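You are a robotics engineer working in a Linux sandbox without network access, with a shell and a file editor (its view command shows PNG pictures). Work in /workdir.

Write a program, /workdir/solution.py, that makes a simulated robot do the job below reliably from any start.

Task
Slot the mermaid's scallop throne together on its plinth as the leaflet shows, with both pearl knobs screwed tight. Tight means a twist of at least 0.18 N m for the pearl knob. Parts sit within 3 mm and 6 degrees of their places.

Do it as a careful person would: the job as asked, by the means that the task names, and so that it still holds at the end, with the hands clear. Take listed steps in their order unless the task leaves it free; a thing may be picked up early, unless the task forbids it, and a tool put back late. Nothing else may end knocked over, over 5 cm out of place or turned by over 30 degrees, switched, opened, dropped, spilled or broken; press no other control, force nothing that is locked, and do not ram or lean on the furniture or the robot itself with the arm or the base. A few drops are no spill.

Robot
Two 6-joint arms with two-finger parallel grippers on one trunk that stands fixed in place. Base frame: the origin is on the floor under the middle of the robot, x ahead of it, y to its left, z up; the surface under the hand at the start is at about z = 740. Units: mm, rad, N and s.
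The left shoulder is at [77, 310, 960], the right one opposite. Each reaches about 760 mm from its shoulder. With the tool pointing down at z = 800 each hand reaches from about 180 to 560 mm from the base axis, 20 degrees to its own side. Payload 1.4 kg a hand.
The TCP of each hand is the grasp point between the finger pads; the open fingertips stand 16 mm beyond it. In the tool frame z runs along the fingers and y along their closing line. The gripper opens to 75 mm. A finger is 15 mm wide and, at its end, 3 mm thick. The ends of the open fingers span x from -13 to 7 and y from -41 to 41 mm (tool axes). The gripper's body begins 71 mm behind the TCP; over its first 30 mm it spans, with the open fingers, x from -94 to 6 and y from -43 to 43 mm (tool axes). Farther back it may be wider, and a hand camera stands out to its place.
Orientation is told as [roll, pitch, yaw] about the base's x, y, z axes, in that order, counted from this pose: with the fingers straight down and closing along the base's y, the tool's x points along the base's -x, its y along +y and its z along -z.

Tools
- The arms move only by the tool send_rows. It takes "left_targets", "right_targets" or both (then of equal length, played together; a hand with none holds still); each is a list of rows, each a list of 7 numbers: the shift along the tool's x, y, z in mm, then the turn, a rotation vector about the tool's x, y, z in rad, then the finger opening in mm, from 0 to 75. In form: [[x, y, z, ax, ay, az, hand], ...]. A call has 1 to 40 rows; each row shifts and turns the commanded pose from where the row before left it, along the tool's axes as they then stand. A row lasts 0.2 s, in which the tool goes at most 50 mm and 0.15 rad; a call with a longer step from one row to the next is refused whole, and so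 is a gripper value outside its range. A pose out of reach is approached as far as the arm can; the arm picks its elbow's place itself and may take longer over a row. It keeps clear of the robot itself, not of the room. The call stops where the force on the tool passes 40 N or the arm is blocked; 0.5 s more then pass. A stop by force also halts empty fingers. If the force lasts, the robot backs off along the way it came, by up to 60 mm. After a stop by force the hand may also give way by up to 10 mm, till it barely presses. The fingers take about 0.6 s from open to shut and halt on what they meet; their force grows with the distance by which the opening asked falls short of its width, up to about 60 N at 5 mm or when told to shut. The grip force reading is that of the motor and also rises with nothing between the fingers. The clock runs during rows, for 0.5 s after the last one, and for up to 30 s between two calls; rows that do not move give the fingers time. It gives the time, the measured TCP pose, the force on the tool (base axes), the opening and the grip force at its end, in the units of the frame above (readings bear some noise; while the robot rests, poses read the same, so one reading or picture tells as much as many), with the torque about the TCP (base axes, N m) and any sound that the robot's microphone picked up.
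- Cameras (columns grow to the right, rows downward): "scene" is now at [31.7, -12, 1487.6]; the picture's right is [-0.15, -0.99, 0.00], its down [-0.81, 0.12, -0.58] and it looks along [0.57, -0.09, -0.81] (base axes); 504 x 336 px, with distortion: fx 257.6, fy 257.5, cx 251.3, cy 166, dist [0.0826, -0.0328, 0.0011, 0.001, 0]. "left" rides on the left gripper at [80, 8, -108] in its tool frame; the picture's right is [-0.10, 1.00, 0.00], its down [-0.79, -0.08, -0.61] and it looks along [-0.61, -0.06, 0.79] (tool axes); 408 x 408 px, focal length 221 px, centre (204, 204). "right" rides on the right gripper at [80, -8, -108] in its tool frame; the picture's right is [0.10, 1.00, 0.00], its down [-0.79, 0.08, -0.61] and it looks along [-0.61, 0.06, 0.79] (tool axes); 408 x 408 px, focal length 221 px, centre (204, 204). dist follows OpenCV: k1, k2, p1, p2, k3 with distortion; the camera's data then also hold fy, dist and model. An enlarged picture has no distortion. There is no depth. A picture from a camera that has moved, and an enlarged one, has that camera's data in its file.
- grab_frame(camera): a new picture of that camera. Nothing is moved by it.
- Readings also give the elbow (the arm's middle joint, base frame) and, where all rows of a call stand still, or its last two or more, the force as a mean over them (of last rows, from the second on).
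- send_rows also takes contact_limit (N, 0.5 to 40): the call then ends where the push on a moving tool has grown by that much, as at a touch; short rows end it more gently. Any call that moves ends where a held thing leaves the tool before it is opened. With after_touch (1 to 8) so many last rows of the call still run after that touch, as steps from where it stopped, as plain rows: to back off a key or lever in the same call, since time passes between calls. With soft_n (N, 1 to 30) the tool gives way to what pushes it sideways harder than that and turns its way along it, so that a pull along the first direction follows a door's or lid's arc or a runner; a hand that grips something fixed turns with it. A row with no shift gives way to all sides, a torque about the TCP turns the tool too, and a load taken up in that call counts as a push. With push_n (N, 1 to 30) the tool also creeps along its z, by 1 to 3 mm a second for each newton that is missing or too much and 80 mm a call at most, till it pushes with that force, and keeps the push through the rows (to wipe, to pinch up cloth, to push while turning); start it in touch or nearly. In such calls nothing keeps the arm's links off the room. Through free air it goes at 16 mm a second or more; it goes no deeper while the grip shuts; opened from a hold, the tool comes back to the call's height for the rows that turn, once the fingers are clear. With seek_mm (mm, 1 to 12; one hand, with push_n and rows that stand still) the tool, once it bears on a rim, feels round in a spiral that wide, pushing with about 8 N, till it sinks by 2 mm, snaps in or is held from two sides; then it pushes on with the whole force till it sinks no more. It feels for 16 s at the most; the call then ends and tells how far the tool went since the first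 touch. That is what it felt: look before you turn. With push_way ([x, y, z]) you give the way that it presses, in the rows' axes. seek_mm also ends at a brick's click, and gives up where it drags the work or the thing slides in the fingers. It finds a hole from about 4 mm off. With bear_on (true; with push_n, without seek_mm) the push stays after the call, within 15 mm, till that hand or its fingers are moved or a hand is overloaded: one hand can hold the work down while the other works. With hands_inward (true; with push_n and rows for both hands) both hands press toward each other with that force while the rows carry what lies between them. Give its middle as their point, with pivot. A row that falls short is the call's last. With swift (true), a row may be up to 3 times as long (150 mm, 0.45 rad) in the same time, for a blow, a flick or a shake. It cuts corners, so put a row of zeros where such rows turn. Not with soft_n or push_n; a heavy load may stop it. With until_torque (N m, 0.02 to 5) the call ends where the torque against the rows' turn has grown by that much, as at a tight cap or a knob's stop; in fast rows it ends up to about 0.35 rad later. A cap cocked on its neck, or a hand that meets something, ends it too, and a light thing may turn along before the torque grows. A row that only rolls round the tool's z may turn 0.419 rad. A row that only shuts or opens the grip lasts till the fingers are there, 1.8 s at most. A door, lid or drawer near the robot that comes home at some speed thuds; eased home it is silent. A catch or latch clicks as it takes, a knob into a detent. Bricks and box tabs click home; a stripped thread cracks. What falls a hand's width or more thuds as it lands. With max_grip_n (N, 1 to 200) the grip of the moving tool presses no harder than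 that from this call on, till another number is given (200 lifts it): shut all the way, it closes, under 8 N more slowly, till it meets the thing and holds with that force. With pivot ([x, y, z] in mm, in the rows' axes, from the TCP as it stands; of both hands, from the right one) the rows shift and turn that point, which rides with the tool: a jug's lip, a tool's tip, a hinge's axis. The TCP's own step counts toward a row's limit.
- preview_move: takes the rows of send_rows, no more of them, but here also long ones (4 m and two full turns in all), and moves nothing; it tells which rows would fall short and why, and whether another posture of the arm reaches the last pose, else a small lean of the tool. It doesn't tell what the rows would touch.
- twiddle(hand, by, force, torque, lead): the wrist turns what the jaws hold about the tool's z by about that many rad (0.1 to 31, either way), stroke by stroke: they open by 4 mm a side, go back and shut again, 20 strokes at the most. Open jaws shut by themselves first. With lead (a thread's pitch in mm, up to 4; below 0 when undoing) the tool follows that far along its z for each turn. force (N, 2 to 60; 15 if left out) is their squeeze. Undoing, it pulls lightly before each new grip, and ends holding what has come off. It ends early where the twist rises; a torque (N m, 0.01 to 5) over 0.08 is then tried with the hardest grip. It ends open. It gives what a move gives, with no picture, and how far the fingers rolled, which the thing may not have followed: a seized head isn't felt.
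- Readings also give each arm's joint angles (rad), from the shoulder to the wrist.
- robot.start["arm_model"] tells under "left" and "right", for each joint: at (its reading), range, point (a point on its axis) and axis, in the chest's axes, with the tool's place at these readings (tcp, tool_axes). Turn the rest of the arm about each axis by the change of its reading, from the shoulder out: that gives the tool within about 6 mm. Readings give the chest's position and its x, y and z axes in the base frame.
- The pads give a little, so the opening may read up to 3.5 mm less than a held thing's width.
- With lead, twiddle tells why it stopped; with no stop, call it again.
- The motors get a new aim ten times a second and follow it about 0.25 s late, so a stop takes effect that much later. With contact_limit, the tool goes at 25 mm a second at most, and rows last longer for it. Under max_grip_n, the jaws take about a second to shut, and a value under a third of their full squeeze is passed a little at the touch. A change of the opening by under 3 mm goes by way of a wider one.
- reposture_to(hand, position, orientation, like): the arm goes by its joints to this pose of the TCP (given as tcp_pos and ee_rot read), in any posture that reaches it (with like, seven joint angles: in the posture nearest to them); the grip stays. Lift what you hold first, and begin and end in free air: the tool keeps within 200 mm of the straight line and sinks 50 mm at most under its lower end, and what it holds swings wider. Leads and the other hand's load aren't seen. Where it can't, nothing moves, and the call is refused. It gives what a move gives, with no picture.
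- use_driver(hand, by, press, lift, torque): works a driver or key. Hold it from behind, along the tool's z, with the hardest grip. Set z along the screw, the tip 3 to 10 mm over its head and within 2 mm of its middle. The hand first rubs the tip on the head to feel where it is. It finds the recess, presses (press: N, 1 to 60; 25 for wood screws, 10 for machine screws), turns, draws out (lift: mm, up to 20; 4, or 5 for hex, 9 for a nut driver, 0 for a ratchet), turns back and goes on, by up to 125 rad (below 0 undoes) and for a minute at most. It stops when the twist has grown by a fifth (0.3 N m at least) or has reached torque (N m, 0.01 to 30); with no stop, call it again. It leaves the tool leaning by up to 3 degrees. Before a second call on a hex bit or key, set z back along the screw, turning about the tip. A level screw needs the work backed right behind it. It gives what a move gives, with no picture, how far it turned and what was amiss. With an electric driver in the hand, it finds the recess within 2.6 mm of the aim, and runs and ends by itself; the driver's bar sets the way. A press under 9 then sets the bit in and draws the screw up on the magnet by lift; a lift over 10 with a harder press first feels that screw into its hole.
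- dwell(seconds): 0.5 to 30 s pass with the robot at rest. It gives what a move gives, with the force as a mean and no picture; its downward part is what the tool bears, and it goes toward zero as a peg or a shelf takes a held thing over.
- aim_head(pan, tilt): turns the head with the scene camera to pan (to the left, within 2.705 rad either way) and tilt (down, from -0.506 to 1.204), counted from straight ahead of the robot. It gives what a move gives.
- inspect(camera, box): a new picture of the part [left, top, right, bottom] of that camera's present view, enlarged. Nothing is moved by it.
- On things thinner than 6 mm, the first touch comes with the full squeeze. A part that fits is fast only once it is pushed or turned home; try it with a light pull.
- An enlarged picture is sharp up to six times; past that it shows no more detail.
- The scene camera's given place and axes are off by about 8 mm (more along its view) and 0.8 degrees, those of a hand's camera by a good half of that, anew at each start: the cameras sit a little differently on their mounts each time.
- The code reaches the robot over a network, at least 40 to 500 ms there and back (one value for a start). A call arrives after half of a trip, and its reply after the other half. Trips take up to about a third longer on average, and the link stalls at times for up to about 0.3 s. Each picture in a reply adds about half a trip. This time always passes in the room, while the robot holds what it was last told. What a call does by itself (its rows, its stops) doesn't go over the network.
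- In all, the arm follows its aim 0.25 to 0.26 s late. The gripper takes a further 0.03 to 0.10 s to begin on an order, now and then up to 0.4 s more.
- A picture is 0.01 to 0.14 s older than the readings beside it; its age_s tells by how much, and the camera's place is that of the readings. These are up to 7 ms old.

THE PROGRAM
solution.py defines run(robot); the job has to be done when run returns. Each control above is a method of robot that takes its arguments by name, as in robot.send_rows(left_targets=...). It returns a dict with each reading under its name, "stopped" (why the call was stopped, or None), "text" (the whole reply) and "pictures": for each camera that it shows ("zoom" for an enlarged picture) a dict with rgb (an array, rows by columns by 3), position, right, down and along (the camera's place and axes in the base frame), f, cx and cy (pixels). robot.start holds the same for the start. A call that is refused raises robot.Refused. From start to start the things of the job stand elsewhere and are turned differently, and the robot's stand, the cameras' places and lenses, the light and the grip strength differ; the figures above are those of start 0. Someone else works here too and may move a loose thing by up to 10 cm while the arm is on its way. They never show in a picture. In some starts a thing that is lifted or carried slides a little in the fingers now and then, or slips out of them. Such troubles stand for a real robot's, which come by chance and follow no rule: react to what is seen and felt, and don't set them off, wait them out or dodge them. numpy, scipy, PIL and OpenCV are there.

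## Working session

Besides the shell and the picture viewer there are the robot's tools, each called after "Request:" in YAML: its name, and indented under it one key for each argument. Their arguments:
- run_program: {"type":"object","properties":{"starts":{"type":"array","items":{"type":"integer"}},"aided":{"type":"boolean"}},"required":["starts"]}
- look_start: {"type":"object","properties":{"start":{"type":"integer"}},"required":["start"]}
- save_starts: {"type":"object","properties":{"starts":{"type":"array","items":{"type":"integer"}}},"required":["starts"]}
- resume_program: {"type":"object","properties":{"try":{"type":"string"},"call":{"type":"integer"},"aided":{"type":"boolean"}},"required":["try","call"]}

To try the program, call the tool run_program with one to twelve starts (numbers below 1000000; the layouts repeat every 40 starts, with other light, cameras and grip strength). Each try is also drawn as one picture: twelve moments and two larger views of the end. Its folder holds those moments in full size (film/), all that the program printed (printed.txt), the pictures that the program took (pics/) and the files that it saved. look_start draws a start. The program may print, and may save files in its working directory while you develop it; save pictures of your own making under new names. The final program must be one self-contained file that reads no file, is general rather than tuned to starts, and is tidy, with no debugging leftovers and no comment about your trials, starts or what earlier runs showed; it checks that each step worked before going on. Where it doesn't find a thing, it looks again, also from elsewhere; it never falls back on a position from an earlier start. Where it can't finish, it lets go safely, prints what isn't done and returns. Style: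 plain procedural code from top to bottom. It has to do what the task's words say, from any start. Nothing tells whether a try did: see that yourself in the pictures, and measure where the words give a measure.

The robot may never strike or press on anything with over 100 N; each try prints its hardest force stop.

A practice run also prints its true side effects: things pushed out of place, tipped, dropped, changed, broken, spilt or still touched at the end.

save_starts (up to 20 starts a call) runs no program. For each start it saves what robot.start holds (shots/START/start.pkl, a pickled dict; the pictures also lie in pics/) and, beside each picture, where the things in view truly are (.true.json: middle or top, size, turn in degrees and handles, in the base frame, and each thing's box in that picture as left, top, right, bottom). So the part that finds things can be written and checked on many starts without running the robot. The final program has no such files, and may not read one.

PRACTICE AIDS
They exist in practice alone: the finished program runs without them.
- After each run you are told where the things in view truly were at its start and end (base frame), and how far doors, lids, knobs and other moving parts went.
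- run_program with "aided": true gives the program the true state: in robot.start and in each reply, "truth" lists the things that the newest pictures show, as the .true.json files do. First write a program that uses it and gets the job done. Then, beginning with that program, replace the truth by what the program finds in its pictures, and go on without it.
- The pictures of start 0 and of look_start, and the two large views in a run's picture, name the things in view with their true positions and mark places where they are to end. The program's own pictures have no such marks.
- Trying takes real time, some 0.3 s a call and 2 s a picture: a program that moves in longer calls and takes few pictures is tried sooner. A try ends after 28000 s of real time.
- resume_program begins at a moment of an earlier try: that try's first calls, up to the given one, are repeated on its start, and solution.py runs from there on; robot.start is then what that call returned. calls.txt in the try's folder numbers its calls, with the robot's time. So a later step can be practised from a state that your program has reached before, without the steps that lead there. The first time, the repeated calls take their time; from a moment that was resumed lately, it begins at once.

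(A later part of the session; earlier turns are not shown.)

```bash
cd /workdir && cat src/l_start.py src/m_knob.py dbg.py dev.py ed.py
```

```text
# ---------------------------------------------------------------- finding out where things are

LOOKOUTS = (('left', 330, 120), ('right', 330, -170), ('left', 450, 200), ('right', 450, -150), ('right', 330, -380),
            ('left', 330, 330))


def find_boards(chart):
    """Finds the boards that stand on the table, unless they are still where they were."""
    for name in loose_boards():
        pose, shares, _ = locate([chart], whole(name), place(name), ON_TABLE, [[]])
        if shares[0] < SURE + .1:
            pose, shares, _ = max((pose, shares, None), board_on_map(chart, name), key=lambda fit: fit[1][0])
        if shares[0] < SURE - .15:
            raise Trouble(f'the {name} is not found')
        put(name, pose, None)


def hand_map(hand, x, y):
    """A map of the table as a hand's camera sees it from above a point."""
    travel(hand, pointing((x, y, 960), 0, 12))
    chart = map_from([sight(hand, loose_boards(), layers(oblong(x, y, 900, 900), TABLE))[0]])
    chart['image'][covered(chart, [], 3)] = 0
    park(hand)
    return chart


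def find_loose(chart):
    """Finds the cushion and the knobs that have yet to be fitted; what the head can't see, the hands look for."""
    loose = [name for name in (*KNOBS, 'cushion') if name not in THINGS or THINGS[name]['on'] is None]
    count, cushion, knobs = len(set(loose) & set(KNOBS)), None, []

    def doubtful(pose):
        return any(gap(pose, empty)[0] < 12 for empty in ROBOT['empty spots'])

    for lookout in (None, *LOOKOUTS):
        chart = hand_map(*lookout) if lookout else chart
        cushion = cushion_on_map(chart) if cushion is None else cushion
        knobs += [pose for pose in knobs_on_map(chart) if all(gap(pose, known)[0] > 30 for known in knobs)]
        if sum(not doubtful(pose) for pose in knobs) >= count and (cushion is not None or 'cushion' not in loose):
            break
    knobs = sorted(sorted(knobs, key=doubtful)[:count], key=lambda pose: -pose[1, 3])
    for name, pose in zip(loose, knobs + [None] * (count - len(knobs)) + [cushion]):
        if pose is None:
            raise Trouble(f'the {name} is not found')
        THINGS[name] = dict(kind=name.split()[0], on=None, pose=pose)


def survey(pan):
    """Finds all things with the head turned to pan, and learns where the hands truly are."""
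    THINGS.clear()
    for hand in SIDES:
        ARMS[hand]['sightings'] = []
        park(hand)
    act('aim_head', pan=pan, tilt=1.)
    ROBOT['lens'] = ROBOT['controls'].grab_frame(camera='scene')['pictures']['scene']
    ROBOT['head'] = camera_pose(ROBOT['lens'])
    for name in BOARDS:
        THINGS[name] = dict(kind=name, on=None, pose=np.eye(4))
    for holder, parts in (('plate rack', IN_PLATE_RACK), ('rib rack', IN_RIB_RACK)):
        THINGS.update({name: dict(kind=name[:-2], on=holder, pose=pose) for name, pose in parts.items()})
    chart = table_map()
    for name in BOARDS:
        pose, shares, _ = board_on_map(chart, name)
        if shares[0] < SURE - .15:
            raise Trouble(f'the {name} is not found')
        put(name, pose, None)
    chart['pose'] = level_head() @ chart['pose']
    ROBOT['rack home'] = place('rib rack')
    find_loose(chart)
    note_clutter(chart)
    for hand, name in (('right', 'plinth'), ('left', 'rib rack')):
        middle = place(name)[:3, 3]
        way = outward(hand, middle)
        travel(hand, pointing(middle - 90 * way + 200 * UP, np.degrees(np.arctan2(way[1], way[0])), 20))
        if sight(hand, [name], surround(name, 40))[1] > 2:
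            raise Trouble(f'the {hand} camera does not find the {name}')
        park(hand)


def set_up(robot):
    """Calibrates the hands' cameras and surveys the table, if need be with the head turned another way."""
    ROBOT.update({'controls': robot, 'reply': robot.start, 'empty spots': []})
    for hand in SIDES:
        picture = robot.start['pictures'][hand]
        ARMS[hand] = dict(aim=read_pose(hand), opening=75, sightings=[], mount=camera_mount(hand, picture), lens=picture)
    for pan in (-.15, -.3, 0.):
        try:
            return survey(pan)
        except Trouble as trouble:
            print(f'Trouble: {trouble}')
    raise Trouble('not all things are found')


def back_off(hand):
    """Takes a hand up from its work, with what it holds; a thing that it has lost counts as lying under it."""
    relax(hand)
    for name in family(hand)[1:]:
        if not holds(hand, name):
            put(name, flat(place(name)), None)
    if tool_pose(hand)[2, 3] < 1000:
        draw_off(hand, 0 if family(hand)[1:] else np.clip(width(hand) + 10, 20, 75))
    park(hand)


def look_again():
    """Clears the view and finds all things on the table anew."""
    for hand in SIDES:
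        back_off(hand)
    chart = table_map()
    find_boards(chart)
    find_loose(chart)
    for name in on_table():
        if kind_of(name) in (*HEADS, 'panel', 'rail'):
            raise Trouble(f'the {name} has been dropped')
    for hand in SIDES:
        for name in family(hand)[1:]:
            if THINGS[name].get('spot') is not None:
                set_down(hand, name)


# ---------------------------------------------------------------- screwing the knobs on

KNOB_GRIP = GRIPS['knob'][0]
FREE_TURNS = 5.3
WIND_UP = 2.6  # degrees, about 0.3 N m beyond the wrist's friction


def stroke_of(hand, name, plinth, room):
    """Half of the wrist's longest stroke round a knob's place, in degrees, and that place turned to its middle."""
    goals = [PLACES[name][0] @ frame(yaw=-turn) for turn in range(0, 360, 10)]
    tools = plinth @ np.array(goals) @ KNOB_GRIP
    fine = [spare > 16 and clearance(gripper(40), tool, room, 3.) >= 3
            for tool, spare in zip(frame(z=5) @ tools, reach(hand, frame(z=20) @ tools))]
    runs = [(fine[first:] + fine + [False]).index(False) for first in range(len(goals))]
    half = 5 * (max(runs) - 1)
    return half, goals[np.argmax(runs)] @ frame(yaw=-half)


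def roll(hand, tool, start, end, sag, stride, push=0., **options):
    """Rolls the tool about its axis from start to end degrees, stride degrees a row; tells whether it got there."""
    aims = []
    for angle in np.linspace(start, end, int(abs(end - start) / stride) + 2):
        pose = tool @ frame(yaw=angle)
        aims.append(pressing(hand, nudged(as_read(hand, pose), sag), -push * UP, pose[:3, 3]))
    return play(hand, line(ARMS[hand]['aim'], aims[0], 6) + aims[1:], **options)


def start_thread(hand, name, goal, sag):
    """Turns a knob that sits on its post's tip by one stroke; tells whether it then withstands a pull."""
    roll(hand, frame(z=6) @ place('plinth') @ goal @ inv(THINGS[name]['pose']), 0, THINGS[name]['stroke'], sag, 8, 3)
    low = place(name)
    bring(hand, name, frame(z=3) @ low, 3, (0, 0, 4), sag=sag)
    if place(name)[2, 3] - low[2, 3] < 5:
        return True
    shift(hand, (0, 0, 10))
    return False


def roll_of(hand, tool):
    return wrap(heading(tool) - heading(tool_pose(hand)))


def close_on(hand, name, tool, angle, force):
    """Opens the fingers, rolls them round a knob to an angle and shuts them on it; returns the arm's sag there."""
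    grip(hand, 42)
    roll(hand, tool, roll_of(hand, tool), angle, lag(hand) * (.5, .5, .5, 0, 0, 0), 16, swift=True)
    settle(hand, tool @ frame(yaw=angle), 2., 2)
    sag = lag(hand)
    grip(hand, 0, force)
    if not holds(hand, name):
        raise Trouble(f'the {name} is not on its post')
    return sag


def set_on(hand, name):
    """Sets a held knob on its post and starts its thread."""
    THINGS[name]['pose'][:3, :3] = inv(KNOB_GRIP)[:3, :3]
    THINGS[name]['stroke'], goal = stroke_of(hand, name, place('plinth'), obstacles([name]))
    sag = insert(hand, name, goal, start_thread)
    bring(hand, name, place(name), sag=sag)
    put(name, frame(z=1) @ place('plinth') @ goal, 'plinth')
    THINGS[name]['to turn'] = FREE_TURNS * 360 - THINGS[name]['stroke']


def come_to(name):
    """Brings the handier hand round a knob on its post; returns it, the middle of its stroke and half of that stroke."""
    strokes = {hand: stroke_of(hand, name, place('plinth'), obstacles([name])) for hand in SIDES}
    there = {hand: gap(tool_pose(hand), place(name) @ KNOB_GRIP)[0] < 12 for hand in SIDES}
    hand = max(SIDES, key=lambda side: strokes[side][0] + 15 * there[side])
    half, THINGS[name]['pose'] = strokes[hand]
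    if half < 20:
        raise Trouble(f'no hand can turn the {name}')
    if not there[hand]:
        if there[other(hand)]:
            draw_off(other(hand), 42)
        approach(hand, name, KNOB_GRIP)
    return hand, THINGS[name]['pose'], half


def run_down(name):
    """Turns a knob down till it's just clear of the seat, which one knob alone would tip."""
    hand, goal, half = come_to(name)
    tool, count = frame(z=2) @ place('plinth') @ goal @ KNOB_GRIP, int(np.ceil(THINGS[name]['to turn'] / half / 2))
    half = THINGS[name]['to turn'] / count / 2
    for _ in range(count):
        sag = close_on(hand, name, tool, -half, 10)
        roll(hand, tool, -half, half, sag, 16, swift=True)
        THINGS[name]['to turn'] -= 2 * half
    draw_off(hand, 42)


def twist_home(hand, name, tool, half):
    """One stroke in small steps with the hardest grip; tells whether the knob withstood the full twist."""
    sag, angle, step, firm = close_on(hand, name, tool, -half, 200), -half, 2.5, 0
    while angle < half - step:
        roll(hand, tool, angle, angle + step, sag, 5)
        angle += step
        wound = -np.degrees(lag(hand)[5])
        firm = firm + 1 if wound > WIND_UP else 0
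        if firm == 2:
            break
        step = np.interp(wound, (1.2, 1.8, WIND_UP), (8, 3, .7))
    relax(hand)
    return firm == 2


def tighten(name):
    """Tightens a knob; the twist shows in how far the soft wrist winds up."""
    hand, goal, half = come_to(name)
    for _ in range(6):
        if twist_home(hand, name, frame(z=2) @ place('plinth') @ goal @ KNOB_GRIP, half):
            return draw_off(hand, 42)
        spot('plinth', surround('plinth', 30))
    raise Trouble(f'the {name} does not get tight')
# ---- development only
import pickle as _pk, time as _tm, functools as _ft
from PIL import Image as _Im
np.set_printoptions(precision=1,suppress=True,linewidth=200)
import builtins as _bi, glob as _gl
_LOG=open('log.txt','w',buffering=1)
def print(*a):
    _bi.print(*a,file=_LOG)
    if str(a[0]).startswith('Trouble:'):
        import traceback as tb,sys
        if not isinstance(sys.exc_info()[1],Trouble): _bi.print(tb.format_exc(),file=_LOG);_bi.print('BUG')
    if str(a[0]).startswith(('TROUBLE','== resumed','DONE','Trouble','The')): _bi.print(*a)
_N=[0];_T0=_tm.time();_VIEWS=[];_CALLS=[0];_TRUTH={}
def deg6(M):
    s=to_step(M);s[3:]=np.degrees(s[3:]);return s
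def _now(): return f"[{ROBOT['reply']['time_s']:.0f}s #{_CALLS[0]}]"
def _draw(view,items,text):
    k=816/view['image'].shape[1] if view['image'].shape[1]<816 else 1
    im=cv2.resize((view['image']*1.3).clip(0,255).astype(np.uint8),None,fx=k,fy=k,interpolation=cv2.INTER_CUBIC)
    for j,name in enumerate(items):
        edges=seen_edges(view,whole(name) if j or name in BOARDS else form_of(name),place(name),blockers(family(name)))
        if len(edges):
            u,_,_,ok=edge_pixels(view,edges,place(name))
            for x,y in ((u[ok]+.5)*k).astype(int): im[y,x]=im[y,x-1]=im[y-1,x]=((255,0,0),(0,255,0))[j%2]
    cv2.putText(im,text,(3,18),0,.6,(255,255,0),2)
    return im
def _save(views,items,text):
    _N[0]+=1
    for i,v in enumerate(views): _Im.fromarray(_draw(v,items,f'{_N[0]} {text}')).save(f'o{_N[0]:03d}_{i}.jpg',quality=85)
    return f'o{_N[0]}'
_LAST=[None]
_locate=locate
def locate(*a,**k):
    _LAST[0]=r=_locate(*a,**k);return r
def _fit(): return f'share {np.round(_LAST[0][1]*100).astype(int)} sd {_LAST[0][2]}' if _LAST[0] else '-'
class _Counted:
    def __init__(s,r): s.r=r;s.start=r.start;s.Refused=r.Refused
    def __getattr__(s,n):
        def f(**k):
            r=getattr(s.r,n)(**k);_CALLS[0]+=1
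            for t in r.get('truth',[]) if k.get('camera')=='scene' else []: _TRUTH.setdefault('new',[]).append(t)
            e=[l for l in r['text'].split('\n') if not l.startswith(('left_','right_','chest','head','time_s')) and 'joints allow' not in l] if n not in('inspect','grab_frame') else []
            if e or r.get('stopped'): print('   >>',_CALLS[0],n,r.get('stopped'),str(e)[:500])
            return r
        return f
_set_up=set_up
def set_up(robot): _set_up(_Counted(robot))
def _wrap(name,after):
    f=globals()[name]
    def g(*a,**k):
        _LAST[0]=None
        try: r=f(*a,**k)
        except Trouble as e:
            print('  FAIL',name,e,_fit());raise
        after(r,*a,**k);return r
    globals()[name]=g
def _before(name,say):
    f=globals()[name]
    def g(*a,**k):
        say(*a,**k);return f(*a,**k)
    globals()[name]=g
_head_view=head_view
def head_view(p):
    _TRUTH['new']=[];_VIEWS[:]=[_head_view(p)];return _VIEWS[0]
_wrap('spot',lambda r,n,p:print('    spot',n,_fit()[:11],place(n)[:2,3],round(heading(place(n)),1)))
def _sight(r,h,names,p):
    r=r[0],r[1]<CLEAR,round(r[1],2)
    if not r[1] and len(names)==1 and names[0]!='plinth': snap('sight',r[0],h,names)
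    e=arm_error(h,read_pose(h));print('    sight',h,r[1],r[2],_fit(),'err',e[:3],np.degrees(e[3:]),'' if r[1] else _save([r[0]],names[:1],'sight'))
_wrap('sight',_sight)
_rem=remeasure
def remeasure(n,views,*a,**k):
    old=place(n);r=_rem(n,views,*a,**k);print('    remeasure',n,r,_fit()[:14],deg6(inv(old)@place(n)),_save(views,[n]+[THINGS[n]['on']]*bool(THINGS[n]['on']),n));return r
_ih=in_hand
def in_hand(h,n,views):
    old=THINGS[n]['pose'];r=_ih(h,n,views);print('    in_hand',n,np.round(r*100),deg6(THINGS[n]['pose']@inv(old)),_save(views,[n,'plinth'],n));return r
_GOAL=[None]
_before('gauge',lambda h,n,g:_GOAL.__setitem__(0,g))
_wrap('gauge',lambda r,h,n,g:print('   gauged',_now(),*miss_of(n,g)))
def _bring(r,h,n,pose,stride=6,force=(0,0,0),point=(0,0,0),sag=None):
    home=place('plinth')@_GOAL[0] if _GOAL[0] is not None else pose
    d=deg6(inv(home)@place(n));want=carry(inv(home)@pose,point);got=carry(inv(home)@place(n),point)
    print('     bring',_CALLS[0],'F',np.array(force)@home[:3,:3],'want',want,'miss',got-want,'ang',d[3:],'lag',lag(h)[:3])
_wrap('bring',_bring)
_wrap('wiggle',lambda r,h,n,p,*a,**k:print('     wiggled',deg6(inv(p)@place(n))))
_wrap('approach',lambda r,h,n,g,*a:print('   at grip',_now(),deg6(inv(place(n)@g)@tool_pose(h))))
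def _take(h,n,g):
    _GOAL[0]=None;print('TAKE',_now(),n,h,'tilt',round(float(tilt_of(g))),'reach',reach(h,[place(n)@g]))
_before('take',_take)
_wrap('take',lambda r,h,n,g:print('   taken',_now(),'width',width(h),'lag',lag(h)[:3],'z',round(place(n)[2,3]-TABLE,1)))
_wrap('come_to',lambda r,n:print('   come_to',r[0],r[2]))
_wrap('travel',lambda r,h,p:print('    travel',_now(),h,deg6(inv(p)@tool_pose(h))))
_END=[None]
def _drag(n,p,hd,g):
    _END[0]=p(6)[-1];print('DRAG',_now(),n,'from',place(n)[:2,3],round(heading(place(n))),'to',_END[0][:2,3],round(heading(_END[0])))
_before('drag',_drag)
_wrap('drag',lambda r,n,p,hd,g:print('   dragged',_now(),place(n)[:2,3],round(heading(place(n))),_save(_VIEWS,[n],n)))
_wrap('find_board',lambda r,n:None)
_wrap('measure_place',lambda r,h,n,g:print('PLACED',_now(),n,*miss_of(n,g),truth_of(n)))
def truth_of(n):
    T=_TRUTH.get('new',[]);P=[t for t in T if 'plinth' in t['name']];key=n.split()[0]
    if not P: return ''
    P=frame(*P[0]['centre'][:2],740,yaw=P[0]['yaw'])
    return [(carry(inv(P),t['centre']),round(wrap(t['yaw']-heading(P))),t['tilt']) for t in T if key in t['name'] and abs(carry(inv(P),t['centre'])[:2]).max()<110]
def snap(tag,*x):
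    x=[{k:v for k,v in a.items() if isinstance(k,str)} if isinstance(a,dict) else a for a in x]
    _pk.dump((THINGS,ARMS,{k:v for k,v in ROBOT.items() if k!='controls'},{k:v for k,v in SHAPES.items() if k.startswith(('clutter','wall','leaflet'))},x),open(f'snap_{tag}{_CALLS[0]}.pkl','wb'))
def dump(tag):
    ROBOT['_time']=ROBOT['reply']['time_s']
    _pk.dump((THINGS,ARMS,{k:v for k,v in ROBOT.items() if k not in('controls','reply')},{k:v for k,v in SHAPES.items() if k.startswith(('clutter','wall','leaflet'))},_CALLS[0]),open(f'state_{tag}.pkl','wb'))
    print('== state',tag,_now(),'real',round(_tm.time()-_T0))
def undump(robot):
    """finds the saved state that belongs to this moment"""
    ROBOT.update(controls=_Counted(robot),reply=robot.start)
    if 'left_tcp_pos' not in robot.start: act('dwell',seconds=.5)
    t=ROBOT['reply']['time_s'];best=None
    for f in sorted(_gl.glob('/workdir/runs/*/state_*.pkl')):
        try:
            st=_pk.load(open(f,'rb'));ts=st[2].get('_time') or [float(l.split()[1]) for l in open(f.rsplit('/',1)[0]+'/calls.txt') if l[0].isdigit() and int(l.split()[0])<=st[4]][-1]
        except Exception: continue
        d=abs(t-ts)+sum(gap(st[1][h]['aim'],read_pose(h))[0] for h in SIDES)/10
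        if not best or d<best[0]: best=d,f,st
    a,b,c,d,n=best[2];_CALLS[0]+=n;THINGS.update(a);ARMS.update(b);ROBOT.update(c);SHAPES.update(d);ROBOT.setdefault('empty spots',[])
    print('== resumed',best[1][14:],round(best[0],1))

_before('look_again',lambda:(print('LOOK',_now()),dump(f'trouble{_CALLS[0]}')))
_tmap=table_map
def table_map(*a):
    c=_tmap(*a);_pk.dump({k:v for k,v in c.items() if isinstance(k,str)},open(f'chart{_CALLS[0]}.pkl','wb'));_Im.fromarray((c['image']*1.2).clip(0,255).astype(np.uint8)).save(f'chart{_CALLS[0]}.jpg');return c
_wrap('plan_places',lambda r:print('PLAN',r[0][:2,3],heading(r[0]),(r[1]-place('rib rack'))[:2,3],heading(r[1])))
_wrap('roll',lambda r,h,t,a,b,s,st,*x,**k:print('      roll',_CALLS[0],round(a,1),round(b,1),'wound',round(-np.degrees(lag(h)[5]),1),'at',deg6(inv(t)@tool_pose(h))[:3],width(h)))
"""dev helper: load src pieces into one namespace"""
import glob,pickle,os
os.environ.setdefault('OMP_NUM_THREADS','1')
_src=''.join(open(f).read() for f in sorted(glob.glob('/workdir/src/[a-y]_*.py')))
exec(compile(_src,'/workdir/_all.py','exec'),globals())
open('/workdir/_all.py','w').write(_src)
from PIL import Image
np.set_printoptions(precision=2,suppress=True,linewidth=200)
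def show(ims,out='/workdir/v/a.png',cols=None,width=1600):
    cols=cols or int(np.ceil(np.sqrt(len(ims)*1.4)));cols=min(cols,len(ims))
    h=max(i.shape[0] for i in ims);w=max(i.shape[1] for i in ims);M=np.zeros((h*((len(ims)-1)//cols+1),w*cols,3),np.uint8)
    for k,i in enumerate(ims): M[k//cols*h:,k%cols*w:][:i.shape[0],:i.shape[1]]=i
    if M.shape[1]>width: M=cv2.resize(M,None,fx=width/M.shape[1],fy=width/M.shape[1],interpolation=cv2.INTER_AREA)
    Image.fromarray(M).save(out)
def draw(view,items,k=1.5,text=''):
    im=cv2.resize((view['image']*1.3).clip(0,255).astype(np.uint8),None,fx=k,fy=k,interpolation=cv2.INTER_CUBIC)
    for j,(edges,pose) in enumerate(items):
        if len(edges)==0: continue
        u,_,_,ok=edge_pixels(view,edges,pose)
        for x,y in ((u[ok]+.5)*k).astype(int): im[y,x]=im[y,x-1]=[(255,0,0),(0,255,0),(0,255,255),(255,255,0)][j%4]
    cv2.putText(im,text,(3,14),0,.5,(255,255,0))
    return im
def pose_of(p):
    M=frame(*p['position']);M[:3,:3]=Rotation.from_matrix(np.c_[p['right'],p['down'],p['along']]).as_matrix();return M
def view_of(p): return make_view(p['rgb'],pose_of(p),p['f'],p['cx'],p['cy'])
def deg6(M):
    s=to_step(M);s[3:]=np.degrees(s[3:]);return s
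def load_state(path):
    a,b,c,d,n=pickle.load(open(path,'rb'));THINGS.clear();THINGS.update(a);ARMS.update(b);ROBOT.update(c);SHAPES.update(d)
    r={}
    for h in SIDES:
        M=ARMS[h]['aim'];r[h+'_tcp_pos']=M[:3,3];r[h+'_ee_rot']=Rotation.from_matrix((M@inv(DOWN))[:3,:3]).as_euler('xyz');r[h+'_gripper_width']=ARMS[h]['opening']
    ROBOT['reply']=r
def sub(f,a,b):
    p='/workdir/'+(f if f.endswith('.py') else 'src/'+f+'.py');s=open(p).read()
    assert s.count(a)==1,(f,a[:60],s.count(a))
    open(p,'w').write(s.replace(a,b))
def redef(f,name,text):
    p='/workdir/src/'+f+'.py';s=open(p).read();i=s.index(f'def {name}(');j=s.find('\n\n\n',i)
    open(p,'w').write(s[:i]+text.strip('\n')+(s[j:] if j>0 else '\n'))
```

```bash
cd /workdir && cat src/c_vision.py src/f_survey.py
```

```text
# ---------------------------------------------------------------- matching shapes to pictures
# A view is a picture with its camera's pose and lens. Blockers are the planes of solids that may hide an edge.

def make_view(rgb, pose, focal, cx, cy):
    image = cv2.GaussianBlur(rgb.astype(np.float32), (0, 0), .7)
    gain = 130 / max(40., float(np.percentile(image, 75)))
    return dict(image=image * gain, gain=gain, pose=pose, focal=focal, centre=np.array([cx, cy]) - .5)


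def project(view, points):
    local = carry(inv(view['pose']), points)
    return local[:, :2] / np.maximum(local[:, 2:], 1.) * view['focal'] + view['centre'], local


def hidden(points, eye, blockers):
    """Tells for each point whether a solid lies between it and the eye."""
    blockers = [planes for planes in blockers if (planes @ np.r_[eye, 1]).max() > 0]
    if not blockers or not len(points):
        return np.zeros(len(points), bool)
    planes, starts = np.vstack(blockers), np.cumsum([0] + [len(planes) for planes in blockers[:-1]])
    height = points @ planes[:, :3].T + planes[:, 3] + .4
    rise = (eye - points) @ planes[:, :3].T
    cross = -height / np.where(abs(rise) < 1e-9, 1e-9, rise)
    enter = np.maximum.reduceat(np.where(rise < 0, cross, 0), starts, 1)
    leave = np.minimum.reduceat(np.where(rise >= 0, cross, 1), starts, 1)
    return (enter.clip(0) < leave.clip(None, 1)).any(1)


def seen_edges(view, form, pose, blockers):
    """The edge points of a shape at a pose that the view can show."""
    eye = carry(inv(pose), view['pose'][:3, 3])
    edges = form['edges']
    sight = eye - edges[:, :3]
    first, second = (sight * edges[:, 6:9]).sum(1) > 0, (sight * edges[:, 9:12]).sum(1) > 0
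    edges = edges[np.where(edges[:, 12] == OUTLINE, first ^ second, first | second)]
    edges = edges[~hidden(edges[:, :3], eye, form['planes'])]
    return edges[~hidden(carry(pose, edges[:, :3]), view['pose'][:3, 3], blockers)]


def edge_pixels(view, edges, pose):
    """Each edge point's pixel, its normal in the picture, its place before the camera, and whether it's in the frame."""
    pixels, local = project(view, carry(pose, edges[:, :3]))
    along = project(view, carry(pose, edges[:, :3] + .01 * edges[:, 3:6]))[0] - pixels
    normals = along[:, ::-1] * (1, -1) / (np.linalg.norm(along, axis=1)[:, None] + 1e-12)
    inside = (pixels > 3).all(1) & (pixels < np.array(view['image'].shape[1::-1]) - 4).all(1) & (local[:, 2] > 20)
    return pixels, normals, local, inside


def edge_offsets(view, pixels, normals, kinds, reach):
    """How far along each normal the picture has a step of colour; infinite where it has none."""
    steps = np.arange(-reach - 1.5, reach + 1.51, .5)
    profile = 0
    for aside in (-1.5, 0, 1.5):
        at = (pixels + aside * normals[:, ::-1] * (1, -1))[:, None] + steps[:, None] * normals[:, None]
        profile = profile + cv2.remap(view['image'], at.astype(np.float32), None, cv2.INTER_LINEAR,
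                                      borderMode=cv2.BORDER_REPLICATE) / 3
    change = profile[:, 2:] - profile[:, :-2]
    strength = np.where((kinds == RIM)[:, None] & (change.sum(2) > 0), 0, np.linalg.norm(change, axis=2))
    before, middle, after, steps = strength[:, :-2], strength[:, 1:-1], strength[:, 2:], steps[2:-2]
    merit = np.where((middle >= before) & (middle >= after) & (middle > 3),
                     np.sqrt(middle) * np.exp(-(steps / reach) ** 2), 0)
    best = np.arange(len(pixels)), merit.argmax(1)
    before, middle, after = before[best], middle[best], after[best]
    offsets = steps[best[1]] + .25 * (before - after) / np.minimum(before - 2 * middle + after, -1e-6)
    return np.where(merit[best] > 0, offsets, np.inf)


def refine(views, edge_sets, pose, guess, spread, reaches=(4, 3, 2, 2, 1.5)):
    """Draws a pose onto the edges in the views, within spread (mm and degrees, own axes) of the guess.

    Returns the pose, the share of its edge points that each view bears out, and its remaining spread.
    """
    stiffness = 1 / (np.array(spread, float) * np.r_[1, 1, 1, np.radians((1, 1, 1))] + 1e-6) ** 2
    for reach in reaches:
        slopes, misses, scales, shares = [np.zeros((0, 6))], [[]], [[]], []
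        for view, edges in zip(views, edge_sets):
            pixels, normals, local, inside = edge_pixels(view, edges, pose)
            if inside.sum() < 3:
                shares.append(0.)
                continue
            edges, pixels, normals, local = edges[inside], pixels[inside], normals[inside], local[inside]
            grain = max(1., view['focal'] / 600) ** .5
            miss = edge_offsets(view, pixels, normals, edges[:, 12], reach * grain)
            shares.append(np.exp(-(miss / grain) ** 2).mean())
            slope = np.c_[normals, -(normals * local[:, :2]).sum(1) / local[:, 2]] * (view['focal'] / local[:, 2:])
            slope = slope @ view['pose'][:3, :3].T @ pose[:3, :3]
            found = np.isfinite(miss)
            slopes.append(np.c_[slope, np.cross(edges[:, :3], slope)][found])
            misses.append(miss[found])
            scales.append(np.full(found.sum(), reach * grain / 4))
        slopes, misses, scales = np.vstack(slopes), np.concatenate(misses), np.concatenate(scales)
        drift, step = to_step(inv(guess) @ pose), np.zeros(6)
        for widen in (3, 2, 1, 1):
            weights = .25 / (scales ** 2 + ((misses - slopes @ step) / widen) ** 2)
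            normal = slopes.T @ (slopes * weights[:, None]) + np.diag(stiffness)
            step = np.linalg.solve(normal, slopes.T @ (weights * misses) - stiffness * drift)
        pose = pose @ from_step(step)
    return pose, np.array(shares), np.sqrt(np.diag(np.linalg.inv(normal))) * np.r_[1, 1, 1, np.degrees((1, 1, 1))]


def direction_maps(view, blur):
    """For twelve directions, how clearly each pixel lies near an edge that faces that way."""
    if blur in view:
        return view[blur]
    image = cv2.GaussianBlur(view['image'], (0, 0), .7)
    gx, gy = cv2.Sobel(image, -1, 1, 0) / 8, cv2.Sobel(image, -1, 0, 1) / 8
    xx, xy, yy = (gx * gx).sum(2), (gx * gy).sum(2), (gy * gy).sum(2)
    size = np.sqrt(xx + yy)
    maps = np.array([((xx * np.cos(a) ** 2 + xy * np.sin(2 * a) + yy * np.sin(a) ** 2) / (size ** 2 + 1e-6)) ** 6
                     * size / (size + 4) for a in np.arange(12) * np.pi / 12], np.float32)
    view[blur] = np.array([cv2.GaussianBlur(layer, (0, 0), blur) for layer in maps - maps.mean(0)])
    return view[blur]


def sweep(view, trials, reach, stride, count):
    """Slides each trial (edge points, pose) over the picture by up to reach pixels; returns the best poses."""
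    half = int(np.ceil(reach / stride))
    margin = 2 * half * stride
    maps = np.pad(direction_maps(view, max(1., .7 * stride)), ((0, 0), (margin, margin), (margin, margin)))
    windows = sliding_window_view(maps, (margin + 1, margin + 1), (1, 2))[..., ::stride, ::stride]
    peaks = []
    for edges, pose in trials:
        edges = edges[::len(edges) // 300 + 1]
        pixels, normals, local, _ = edge_pixels(view, edges, pose)
        corners = np.round(pixels).astype(int) + half * stride
        near = (corners >= 0).all(1) & (corners < windows.shape[2:0:-1]).all(1)
        if near.sum() < 5:
            continue
        ways = np.round(np.arctan2(normals[near, 1], normals[near, 0]) * 12 / np.pi).astype(int) % 12
        votes = windows[ways, corners[near, 1], corners[near, 0]].sum(0) / len(edges)
        rows, columns = np.nonzero(votes == cv2.dilate(votes, np.ones((5, 5))))
        for k in np.argsort(-votes[rows, columns])[:count]:
            shift = np.array([columns[k] - half, rows[k] - half, 0]) * stride * np.median(local[near, 2]) / view['focal']
            peaks.append((votes[rows[k], columns[k]], frame(*view['pose'][:3, :3] @ shift) @ pose))
    best = []
    for _, pose in sorted(peaks, key=lambda peak: -peak[0]):
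        if len(best) < count and all(np.any(np.array(gap(pose, other)) > (3, 3)) for other in best):
            best.append(pose)
    return best


def locate(views, form, guess, spread, blockers, reach=0., turns=(0,), depths=(0,), hints=()):
    """The pose of a shape near a guess, as refine gives it; the first view is searched reach mm round."""
    edge_sets = [seen_edges(view, form, guess, blocking) for view, blocking in zip(views, blockers)]
    starts = [guess, *hints]
    if reach and len(edge_sets[0]):
        view = views[0]
        middle = carry(guess, edge_sets[0][:, :3].mean(0))
        sight = middle - view['pose'][:3, 3]
        distance = np.linalg.norm(sight)
        sight /= distance
        trials = [(edge_sets[0], frame(*middle) @ from_step(np.r_[sight * depth, sight * np.radians(turn)])
                   @ frame(*-middle) @ guess) for turn in turns for depth in depths]
        pixels = reach * view['focal'] / distance
        starts += sweep(view, trials, pixels, int(pixels // 25) + 1, 4)
    fits = [refine(views, edge_sets, start, guess, spread) for start in starts]
    counts, usual = [len(edges) for edges in edge_sets], (np.array(spread) + .3) * np.r_[1, 1, 1, np.radians((1, 1, 1))]
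    return max(fits, key=lambda fit: fit[1] @ counts - ((to_step(inv(guess) @ fit[0]) / usual) ** 2).sum() / 6)


def support(view, edges, poses):
    """How well the view bears out the edge points at each of many poses that differ little."""
    _, normals, _, inside = edge_pixels(view, edges, poses[len(poses) // 2])
    ways = np.round(np.arctan2(normals[inside, 1], normals[inside, 0]) * 12 / np.pi).astype(int) % 12
    local = (inv(view['pose']) @ poses)[:, :3] @ np.c_[edges[inside, :3], np.ones(inside.sum())].T
    x, y = np.round(local[:, :2] / local[:, 2:] * view['focal'] + view['centre'][:, None]).astype(int).transpose(1, 0, 2)
    maps = direction_maps(view, 1.5)
    return maps[ways, y.clip(0, maps.shape[1] - 1), x.clip(0, maps.shape[2] - 1)].sum(1)

# ---------------------------------------------------------------- finding the things with the head camera

BOARDS = ('plinth', 'seat', 'plate rack', 'rib rack')
MAP_FAR, MAP_LEFT, MAP_SCALE, MAP_SIZE = 780., 520., 1.5, (820, 440)
ON_TABLE = (30, 30, .001, .001, .001, 10)
NEAR_TABLE = (30, 30, 8, .8, .8, 10)
FREE = (30, 30, 30, 5, 5, 8)
SURE = .6  # the share of a board's edges that a picture must bear out


def camera_pose(picture):
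    pose = frame(*picture['position'])
    pose[:3, :3] = Rotation.from_matrix(np.c_[picture['right'], picture['down'], picture['along']]).as_matrix()
    return pose


def enlarged(camera, pose, lens, points, least):
    """A view by a camera at this pose of the part of its picture that holds the points."""
    size = np.array(lens['rgb'].shape[1::-1])
    pixels = project(dict(pose=pose, focal=lens['f'], centre=np.array([lens['cx'], lens['cy']])), points)[0].clip(0, size)
    half = size / 2 * np.clip((np.ptp(pixels, axis=0) / size).max(), least, .95)
    middle = ((pixels.min(0) + pixels.max(0)) / 2).clip(half, size - half)
    box = [int(round(value)) for value in (*(middle - half), *(middle + half))]
    picture = ROBOT['controls'].inspect(camera=camera, box=box)['pictures']['zoom']
    return make_view(picture['rgb'], pose, picture['f'], picture['cx'], picture['cy'])


def head_view(points):
    return enlarged('scene', ROBOT['head'], ROBOT['lens'], points, 1 / 6)


def surround(name, margin):
    """The corners of a box round a thing and all that rests on it."""
    points = np.vstack(whole(name)['solids'])
    return carry(place(name), block(*np.c_[points.min(0) - margin, points.max(0) + margin].ravel()))


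def map_from(views):
    """A view of the table from straight above a camera, pieced together from its pictures."""
    eye = views[0]['pose'][:3, 3]
    pose, focal = frame(*eye, roll=180, yaw=-90), (eye[2] - TABLE) / MAP_SCALE
    centre = np.array([MAP_LEFT - eye[1], MAP_FAR - eye[0]]) / MAP_SCALE
    image = np.zeros((*MAP_SIZE[::-1], 3), np.float32)
    for view in views:
        into, out_of = ([[f, 0, c[0]], [0, f, c[1]], [0, 0, 1]] for f, c in ((focal, centre), (view['focal'], view['centre'])))
        warp = into @ pose[:3, :3].T @ view['pose'][:3, :3] @ np.linalg.inv(out_of)
        cv2.warpPerspective(view['image'] / view['gain'], warp, MAP_SIZE, image, cv2.INTER_LINEAR, cv2.BORDER_TRANSPARENT)
    return dict(image=image * (130 / float(np.percentile(image[image > 0], 75))), pose=pose, focal=focal, centre=centre)


def table_map():
    return map_from([head_view(layers(oblong(430, y, 540, 420), TABLE)) for y in (-440, 280, -80)])


def map_point(chart, pixel, height):
    """The point at this height over the table that a pixel of the map shows."""
    ray = chart['pose'][:3, :3] @ np.r_[(np.array(pixel) - chart['centre']) / chart['focal'], 1]
    return chart['pose'][:3, 3] + ray * (TABLE + height - chart['pose'][2, 3]) / ray[2]


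def covered(chart, names, margin=0):
    """The map's pixels that these things and the grippers hide."""
    mask = np.zeros(chart['image'].shape[:2], np.uint8)
    for form, pose in [(form_of(name), place(name)) for name in names] + [arm_parts(hand)[0] for hand in ARMS]:
        for solid in form['solids']:
            pixels, local = project(chart, carry(pose, solid))
            if local[:, 2].min() > 20:
                cv2.fillConvexPoly(mask, cv2.convexHull(pixels.round().astype(np.int32)), 1)
    return cv2.dilate(mask, np.ones((2 * margin + 1,) * 2)) > 0


def loose_boards():
    return [name for name in BOARDS if THINGS[name]['on'] is None]


def on_boards():
    return [member for name in loose_boards() for member in family(name)]


def flat(pose):
    return frame(*pose[:2, 3], TABLE, yaw=heading(pose))


def bare_table(chart):
    """The map's pixels that show bare table: the smooth stretch of one tint next to the boards."""
    image = cv2.GaussianBlur(chart['image'], (0, 0), 1) + 5
    boards = covered(chart, on_boards(), 2)
    beside = (cv2.dilate(boards.astype(np.uint8), np.ones((41, 41))) > 0) & ~boards
    tint, light = image / image.mean(2, keepdims=True), np.log(image.mean(2))
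    slope = np.hypot(cv2.Sobel(light, -1, 1, 0), cv2.Sobel(light, -1, 0, 1)) / 8
    plain = (abs(tint - np.median(tint[beside], 0)).max(2) < .06) & (slope < .025) & ~boards
    plain = cv2.morphologyEx((plain & (light > np.median(light[beside]) - .6)).astype(np.uint8), cv2.MORPH_OPEN, np.ones((5, 5)))
    count, labels = cv2.connectedComponents(plain, connectivity=4)
    return np.isin(labels, 1 + np.nonzero(np.bincount(labels[beside], minlength=count)[1:] > 300)[0])


def board_on_map(chart, name):
    """The best match of a board's outline and holes anywhere on the map."""
    base, form = form_of(name), whole(name)
    turns = (0,) if name == 'seat' else (0, 180)
    trials = []
    for y in (-420, -80, 260):
        for yaw in range(0, 360 // len(turns), 5):
            pose = frame(430, y, TABLE, yaw=yaw)
            edges = seen_edges(chart, base, pose, [])
            trials.append((edges[edges[:, 2] < 25], pose))
    fits = [locate([chart], form, flat(pose) @ frame(yaw=turn), NEAR_TABLE, [[]])
            for pose in sweep(chart, trials, 180, 3, 8) for turn in turns]
    fits = sorted(fits, key=lambda fit: -fit[1][0])[:4]
    fits = [locate([chart], form, flat(pose), NEAR_TABLE, [[]], 18, (-4, -2, 0, 2, 4))
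            for pose, _, _ in fits]
    return max(fits, key=lambda fit: fit[1][0])


def cushion_on_map(chart):
    """The largest patch of deep red, if it's about the cushion's size."""
    red, green, blue = np.moveaxis(cv2.GaussianBlur(chart['image'], (0, 0), 1) + 3, 2, 0)
    mask = (red > 2.1 * green) & (blue > .85 * green) & (blue < .75 * red) & ~covered(chart, family('rib rack')[1:])
    patches = cv2.findContours(cv2.morphologyEx(mask.astype(np.uint8), cv2.MORPH_OPEN, np.ones((5, 5))),
                               cv2.RETR_EXTERNAL, cv2.CHAIN_APPROX_NONE)[0]
    patch = max(patches, key=cv2.contourArea, default=None)
    if patch is None or not 2800 < cv2.contourArea(patch) * MAP_SCALE ** 2 < 7000:
        return None
    moments = cv2.moments(patch)
    middle = map_point(chart, (moments['m10'] / moments['m00'], moments['m01'] / moments['m00']), 9)
    yaw = -90 - np.degrees(np.arctan2(2 * moments['mu11'], moments['mu20'] - moments['mu02'])) / 2
    return frame(*middle[:2], TABLE, yaw=yaw)


def knobs_on_map(chart):
    """Pale domes of a knob's size that stand on the table and fall off to all sides, the clearest first."""
    image = cv2.GaussianBlur(chart['image'], (0, 0), 1) + 5
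    light, tint = np.log(image.mean(2)), image / image.mean(2, keepdims=True)
    bare, boards = bare_table(chart), covered(chart, on_boards())
    coloured = abs(tint - np.median(tint[bare], 0)).max(2) > .12
    glow = cv2.GaussianBlur(light, (0, 0), 5) - cv2.GaussianBlur(light, (0, 0), 9)
    found = []
    for row, column in zip(*np.nonzero((glow == cv2.dilate(glow, np.ones((15, 15)))) & (glow > .005) & ~boards)):
        rings = np.array([ring(row, column, radius) for radius in (4, 7, 10, 12, 14, 22)]).round().astype(int)
        rings = tuple(rings.clip(0, np.array(bare.shape) - 1).transpose(2, 0, 1))
        fall = light[rings][0] - light[rings][2:5].min(0)
        beside = light[rings][5][bare[rings][5]]
        if (len(beside) > 3 and (bare | boards)[rings][5].mean() > .45 and (coloured & ~boards)[rings][:4].mean() < .08
                and light[rings][0].mean() > np.median(beside) - .06):
            found.append((np.percentile(fall, 15), frame(*map_point(chart, (column, row), 16)[:2], TABLE)))
    return [pose for fall, pose in sorted(found, key=lambda knob: -knob[0]) if fall > .05]


def longest_side(outline, way):
    """The pose on an outline's longest side that faces about this way, with its x pointing outward."""
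    hull = ConvexHull(outline)
    lengths = np.linalg.norm(np.diff(hull.points[hull.simplices], axis=1)[:, 0], axis=1)
    x, y, offset = hull.equations[(lengths * (hull.equations[:, :2] @ way > .8)).argmax()]
    return frame(z=TABLE, yaw=np.degrees(np.arctan2(y, x))) @ frame(-offset)


def note_fixture(name, solid, pose, step):
    SHAPES[name], THINGS[name] = wire([solid], step), dict(kind=name, on=None, pose=pose)


def note_clutter(chart):
    """Notes the table's outline, the wall at its right, and whatever else stands on it to keep clear of."""
    known = covered(chart, THINGS, 8)
    free = cv2.morphologyEx((bare_table(chart) | known).astype(np.uint8), cv2.MORPH_CLOSE, np.ones((9, 9)))
    hull = cv2.convexHull(cv2.findNonZero(bare_table(chart).astype(np.uint8)))
    table = [map_point(chart, pixel, 0)[:2] for pixel in hull[:, 0]]
    ROBOT['table'] = ConvexHull(table).equations
    note_fixture('wall', block(12, 200, -100, 900, 0, 700), longest_side(table, (0, -1)), 100.)
    inside = cv2.erode(cv2.fillConvexPoly(np.zeros_like(free), hull, 1), np.ones((13, 13)))
    rest = cv2.morphologyEx(inside & (1 - free), cv2.MORPH_OPEN, np.ones((11, 11)))
    for number, patch in enumerate(cv2.findContours(rest, cv2.RETR_EXTERNAL, cv2.CHAIN_APPROX_SIMPLE)[0]):
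        outline = [map_point(chart, pixel, 0)[:2] for pixel in cv2.approxPolyDP(cv2.convexHull(patch), 3, True)[:, 0]]
        if len(outline) > 2 and np.ptp(outline, axis=0)[1] > 250:
            pose = longest_side(outline, (-1, 0))
            corners = carry(inv(pose), layers(outline, TABLE))
            foot = corners[corners[:, 0] > -25, 1]
            leaflet = [block(-200, front, foot.min(), foot.max(), z, z) for front, z in ((0, 0), (-125, 270))]
            note_fixture(f'leaflet {number}', np.vstack(leaflet), pose, 15.)
        elif len(outline) > 2:
            note_fixture(f'clutter {number}', layers(outline, 0, 35), frame(z=TABLE), 15.)


def level_head():
    """Corrects the head camera's height and tilt, so that the boards that it has found lie flat on the table."""
    rows, misses = [], []
    for pose in map(place, BOARDS):
        rows += [np.r_[1, pose[0, 3] - 430, pose[1, 3]] / 1.5, (0, 125, 0), (0, 0, 125)]
        misses += [(pose[2, 3] - TABLE) / 1.5, -125 * pose[0, 2], -125 * pose[1, 2]]
    rise, slope_x, slope_y = np.linalg.lstsq(np.array(rows), misses, rcond=None)[0]
    correction = frame(430, 0, TABLE) @ from_step(np.r_[0, 0, -rise, -slope_y, slope_x, 0]) @ frame(-430, 0, -TABLE)
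    ROBOT['head'] = correction @ ROBOT['head']
    for name in BOARDS:
        put(name, flat(correction @ place(name)), None)
    return correction
```

```bash
cd /workdir && ls runs | tail -8 && for s in 46 48 57 40; do echo "=== $s"; awk '/STEP .* fit cushion/{f=1} f' runs/037_start$s/log.txt | grep -E "STEP|PLACED|Trouble|at grip|DONE|state" | head -60; done
```

```text
036_start42
036_start46
036_start48
036_start57
037_start40
037_start46
037_start48
037_start57
=== 46
STEP 22 fit cushion
   at grip [1454s #786] [ 0.2  1.   0.5 -0.2 -0.2  0.1]
PLACED [1484s #804] cushion [-0.9 -0.1  0.2] [ 0.1 -0.1 -0.1] 
== state 23 [1484s #804] real 2802
STEP 23 centre_cushion
== state 24 [1484s #804] real 2802
STEP 24 check_throne
== state 25 [1492s #807] real 2818
DONE [1492s #807]
=== 48
STEP 22 fit cushion
   at grip [1596s #895] [-0.5 -0.8 -0.3 -0.  -0.1 -0.3]
PLACED [1624s #913] cushion [-0.3  0.3  0.5] [ 0.  -0.3  0.2] 
== state 23 [1624s #913] real 3108
STEP 23 centre_cushion
== state 24 [1624s #913] real 3108
STEP 24 check_throne
== state 25 [1632s #916] real 3125
DONE [1632s #916]
=== 57
STEP 22 fit cushion
   at grip [1346s #754] [ 0.6  0.1 -0.9 -0.2 -0.1  0.2]
PLACED [1372s #772] cushion [-1.4  0.5  0.6] [ 0.  -0.3 -0.3] 
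== state 23 [1372s #772] real 2511
STEP 23 centre_cushion
   at grip [1379s #778] [ 1.2  0.6 -0.5  0.3  0.   0.1]
PLACED [1386s #785] cushion [1.3 1.9 0.5] [-0.  -0.2  0. ] 
   at grip [1393s #791] [-1.   0.6 -1.1 -0.  -0.3  0.1]
PLACED [1402s #800] cushion [-0.7  2.7  0.5] [ 0.  -0.1  0.8] 
   at grip [1410s #809] [-1.7  0.4 -1.5 -0.3 -0.4  0. ]
PLACED [1419s #818] cushion [-4.8  1.6  0.5] [-0.  -0.1  1.2] 
   at grip [1429s #828] [-2.2  0.8 -0.6 -0.3 -0.5  0.2]
PLACED [1437s #837] cushion [-4.  -0.   0.7] [-0.  -0.1 -1. ] 
   at grip [1445s #844] [-1.   0.6 -0.9 -0.1  0.   0. ]
PLACED [1452s #852] cushion [ 2.8 -0.4  0.6] [-0.  -0.2  0.1] 
Trouble: the cushion is not quite in its place
== state trouble852 [1452s #852] real 2715
   at grip [1480s #866] [ 0.3 -0.5  1.3  0.  -0.2 -0.3]
PLACED [1488s #875] cushion [1.2 1.7 0.1] [-0.1  0.1 -0.4] 
   at grip [1495s #881] [ 0.5 -0.6 -0.1  0.2 -0.   0.1]
PLACED [1503s #890] cushion [ 1.9 -2.1  0.1] [-0.  0.  0.] 
   at grip [1510s #896] [ 0.4  0.5 -1.1 -0.1 -0.2  0.1]
PLACED [1518s #904] cushion [-0.6  1.   0.5] [-0.  -0.2 -0.2] 
== state 24 [1518s #904] real 2831
STEP 24 check_throne
== state 25 [1526s #907] real 2848
DONE [1526s #907]
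=== 40
STEP 22 fit cushion
   at grip [1636s #855] [ 0.2  0.7 -0.2  0.1 -0.   0. ]
   at grip [1657s #871] [-0.1 -0.5  0.   0.1 -0.1 -0.1]
PLACED [1692s #889] cushion [0.8 1.  0. ] [ 0.  -0.1  0.1] 
== state 23 [1692s #889] real 3215
STEP 23 centre_cushion
== state 24 [1692s #889] real 3215
STEP 24 check_throne
== state 25 [1701s #892] real 3230
DONE [1701s #892]
```

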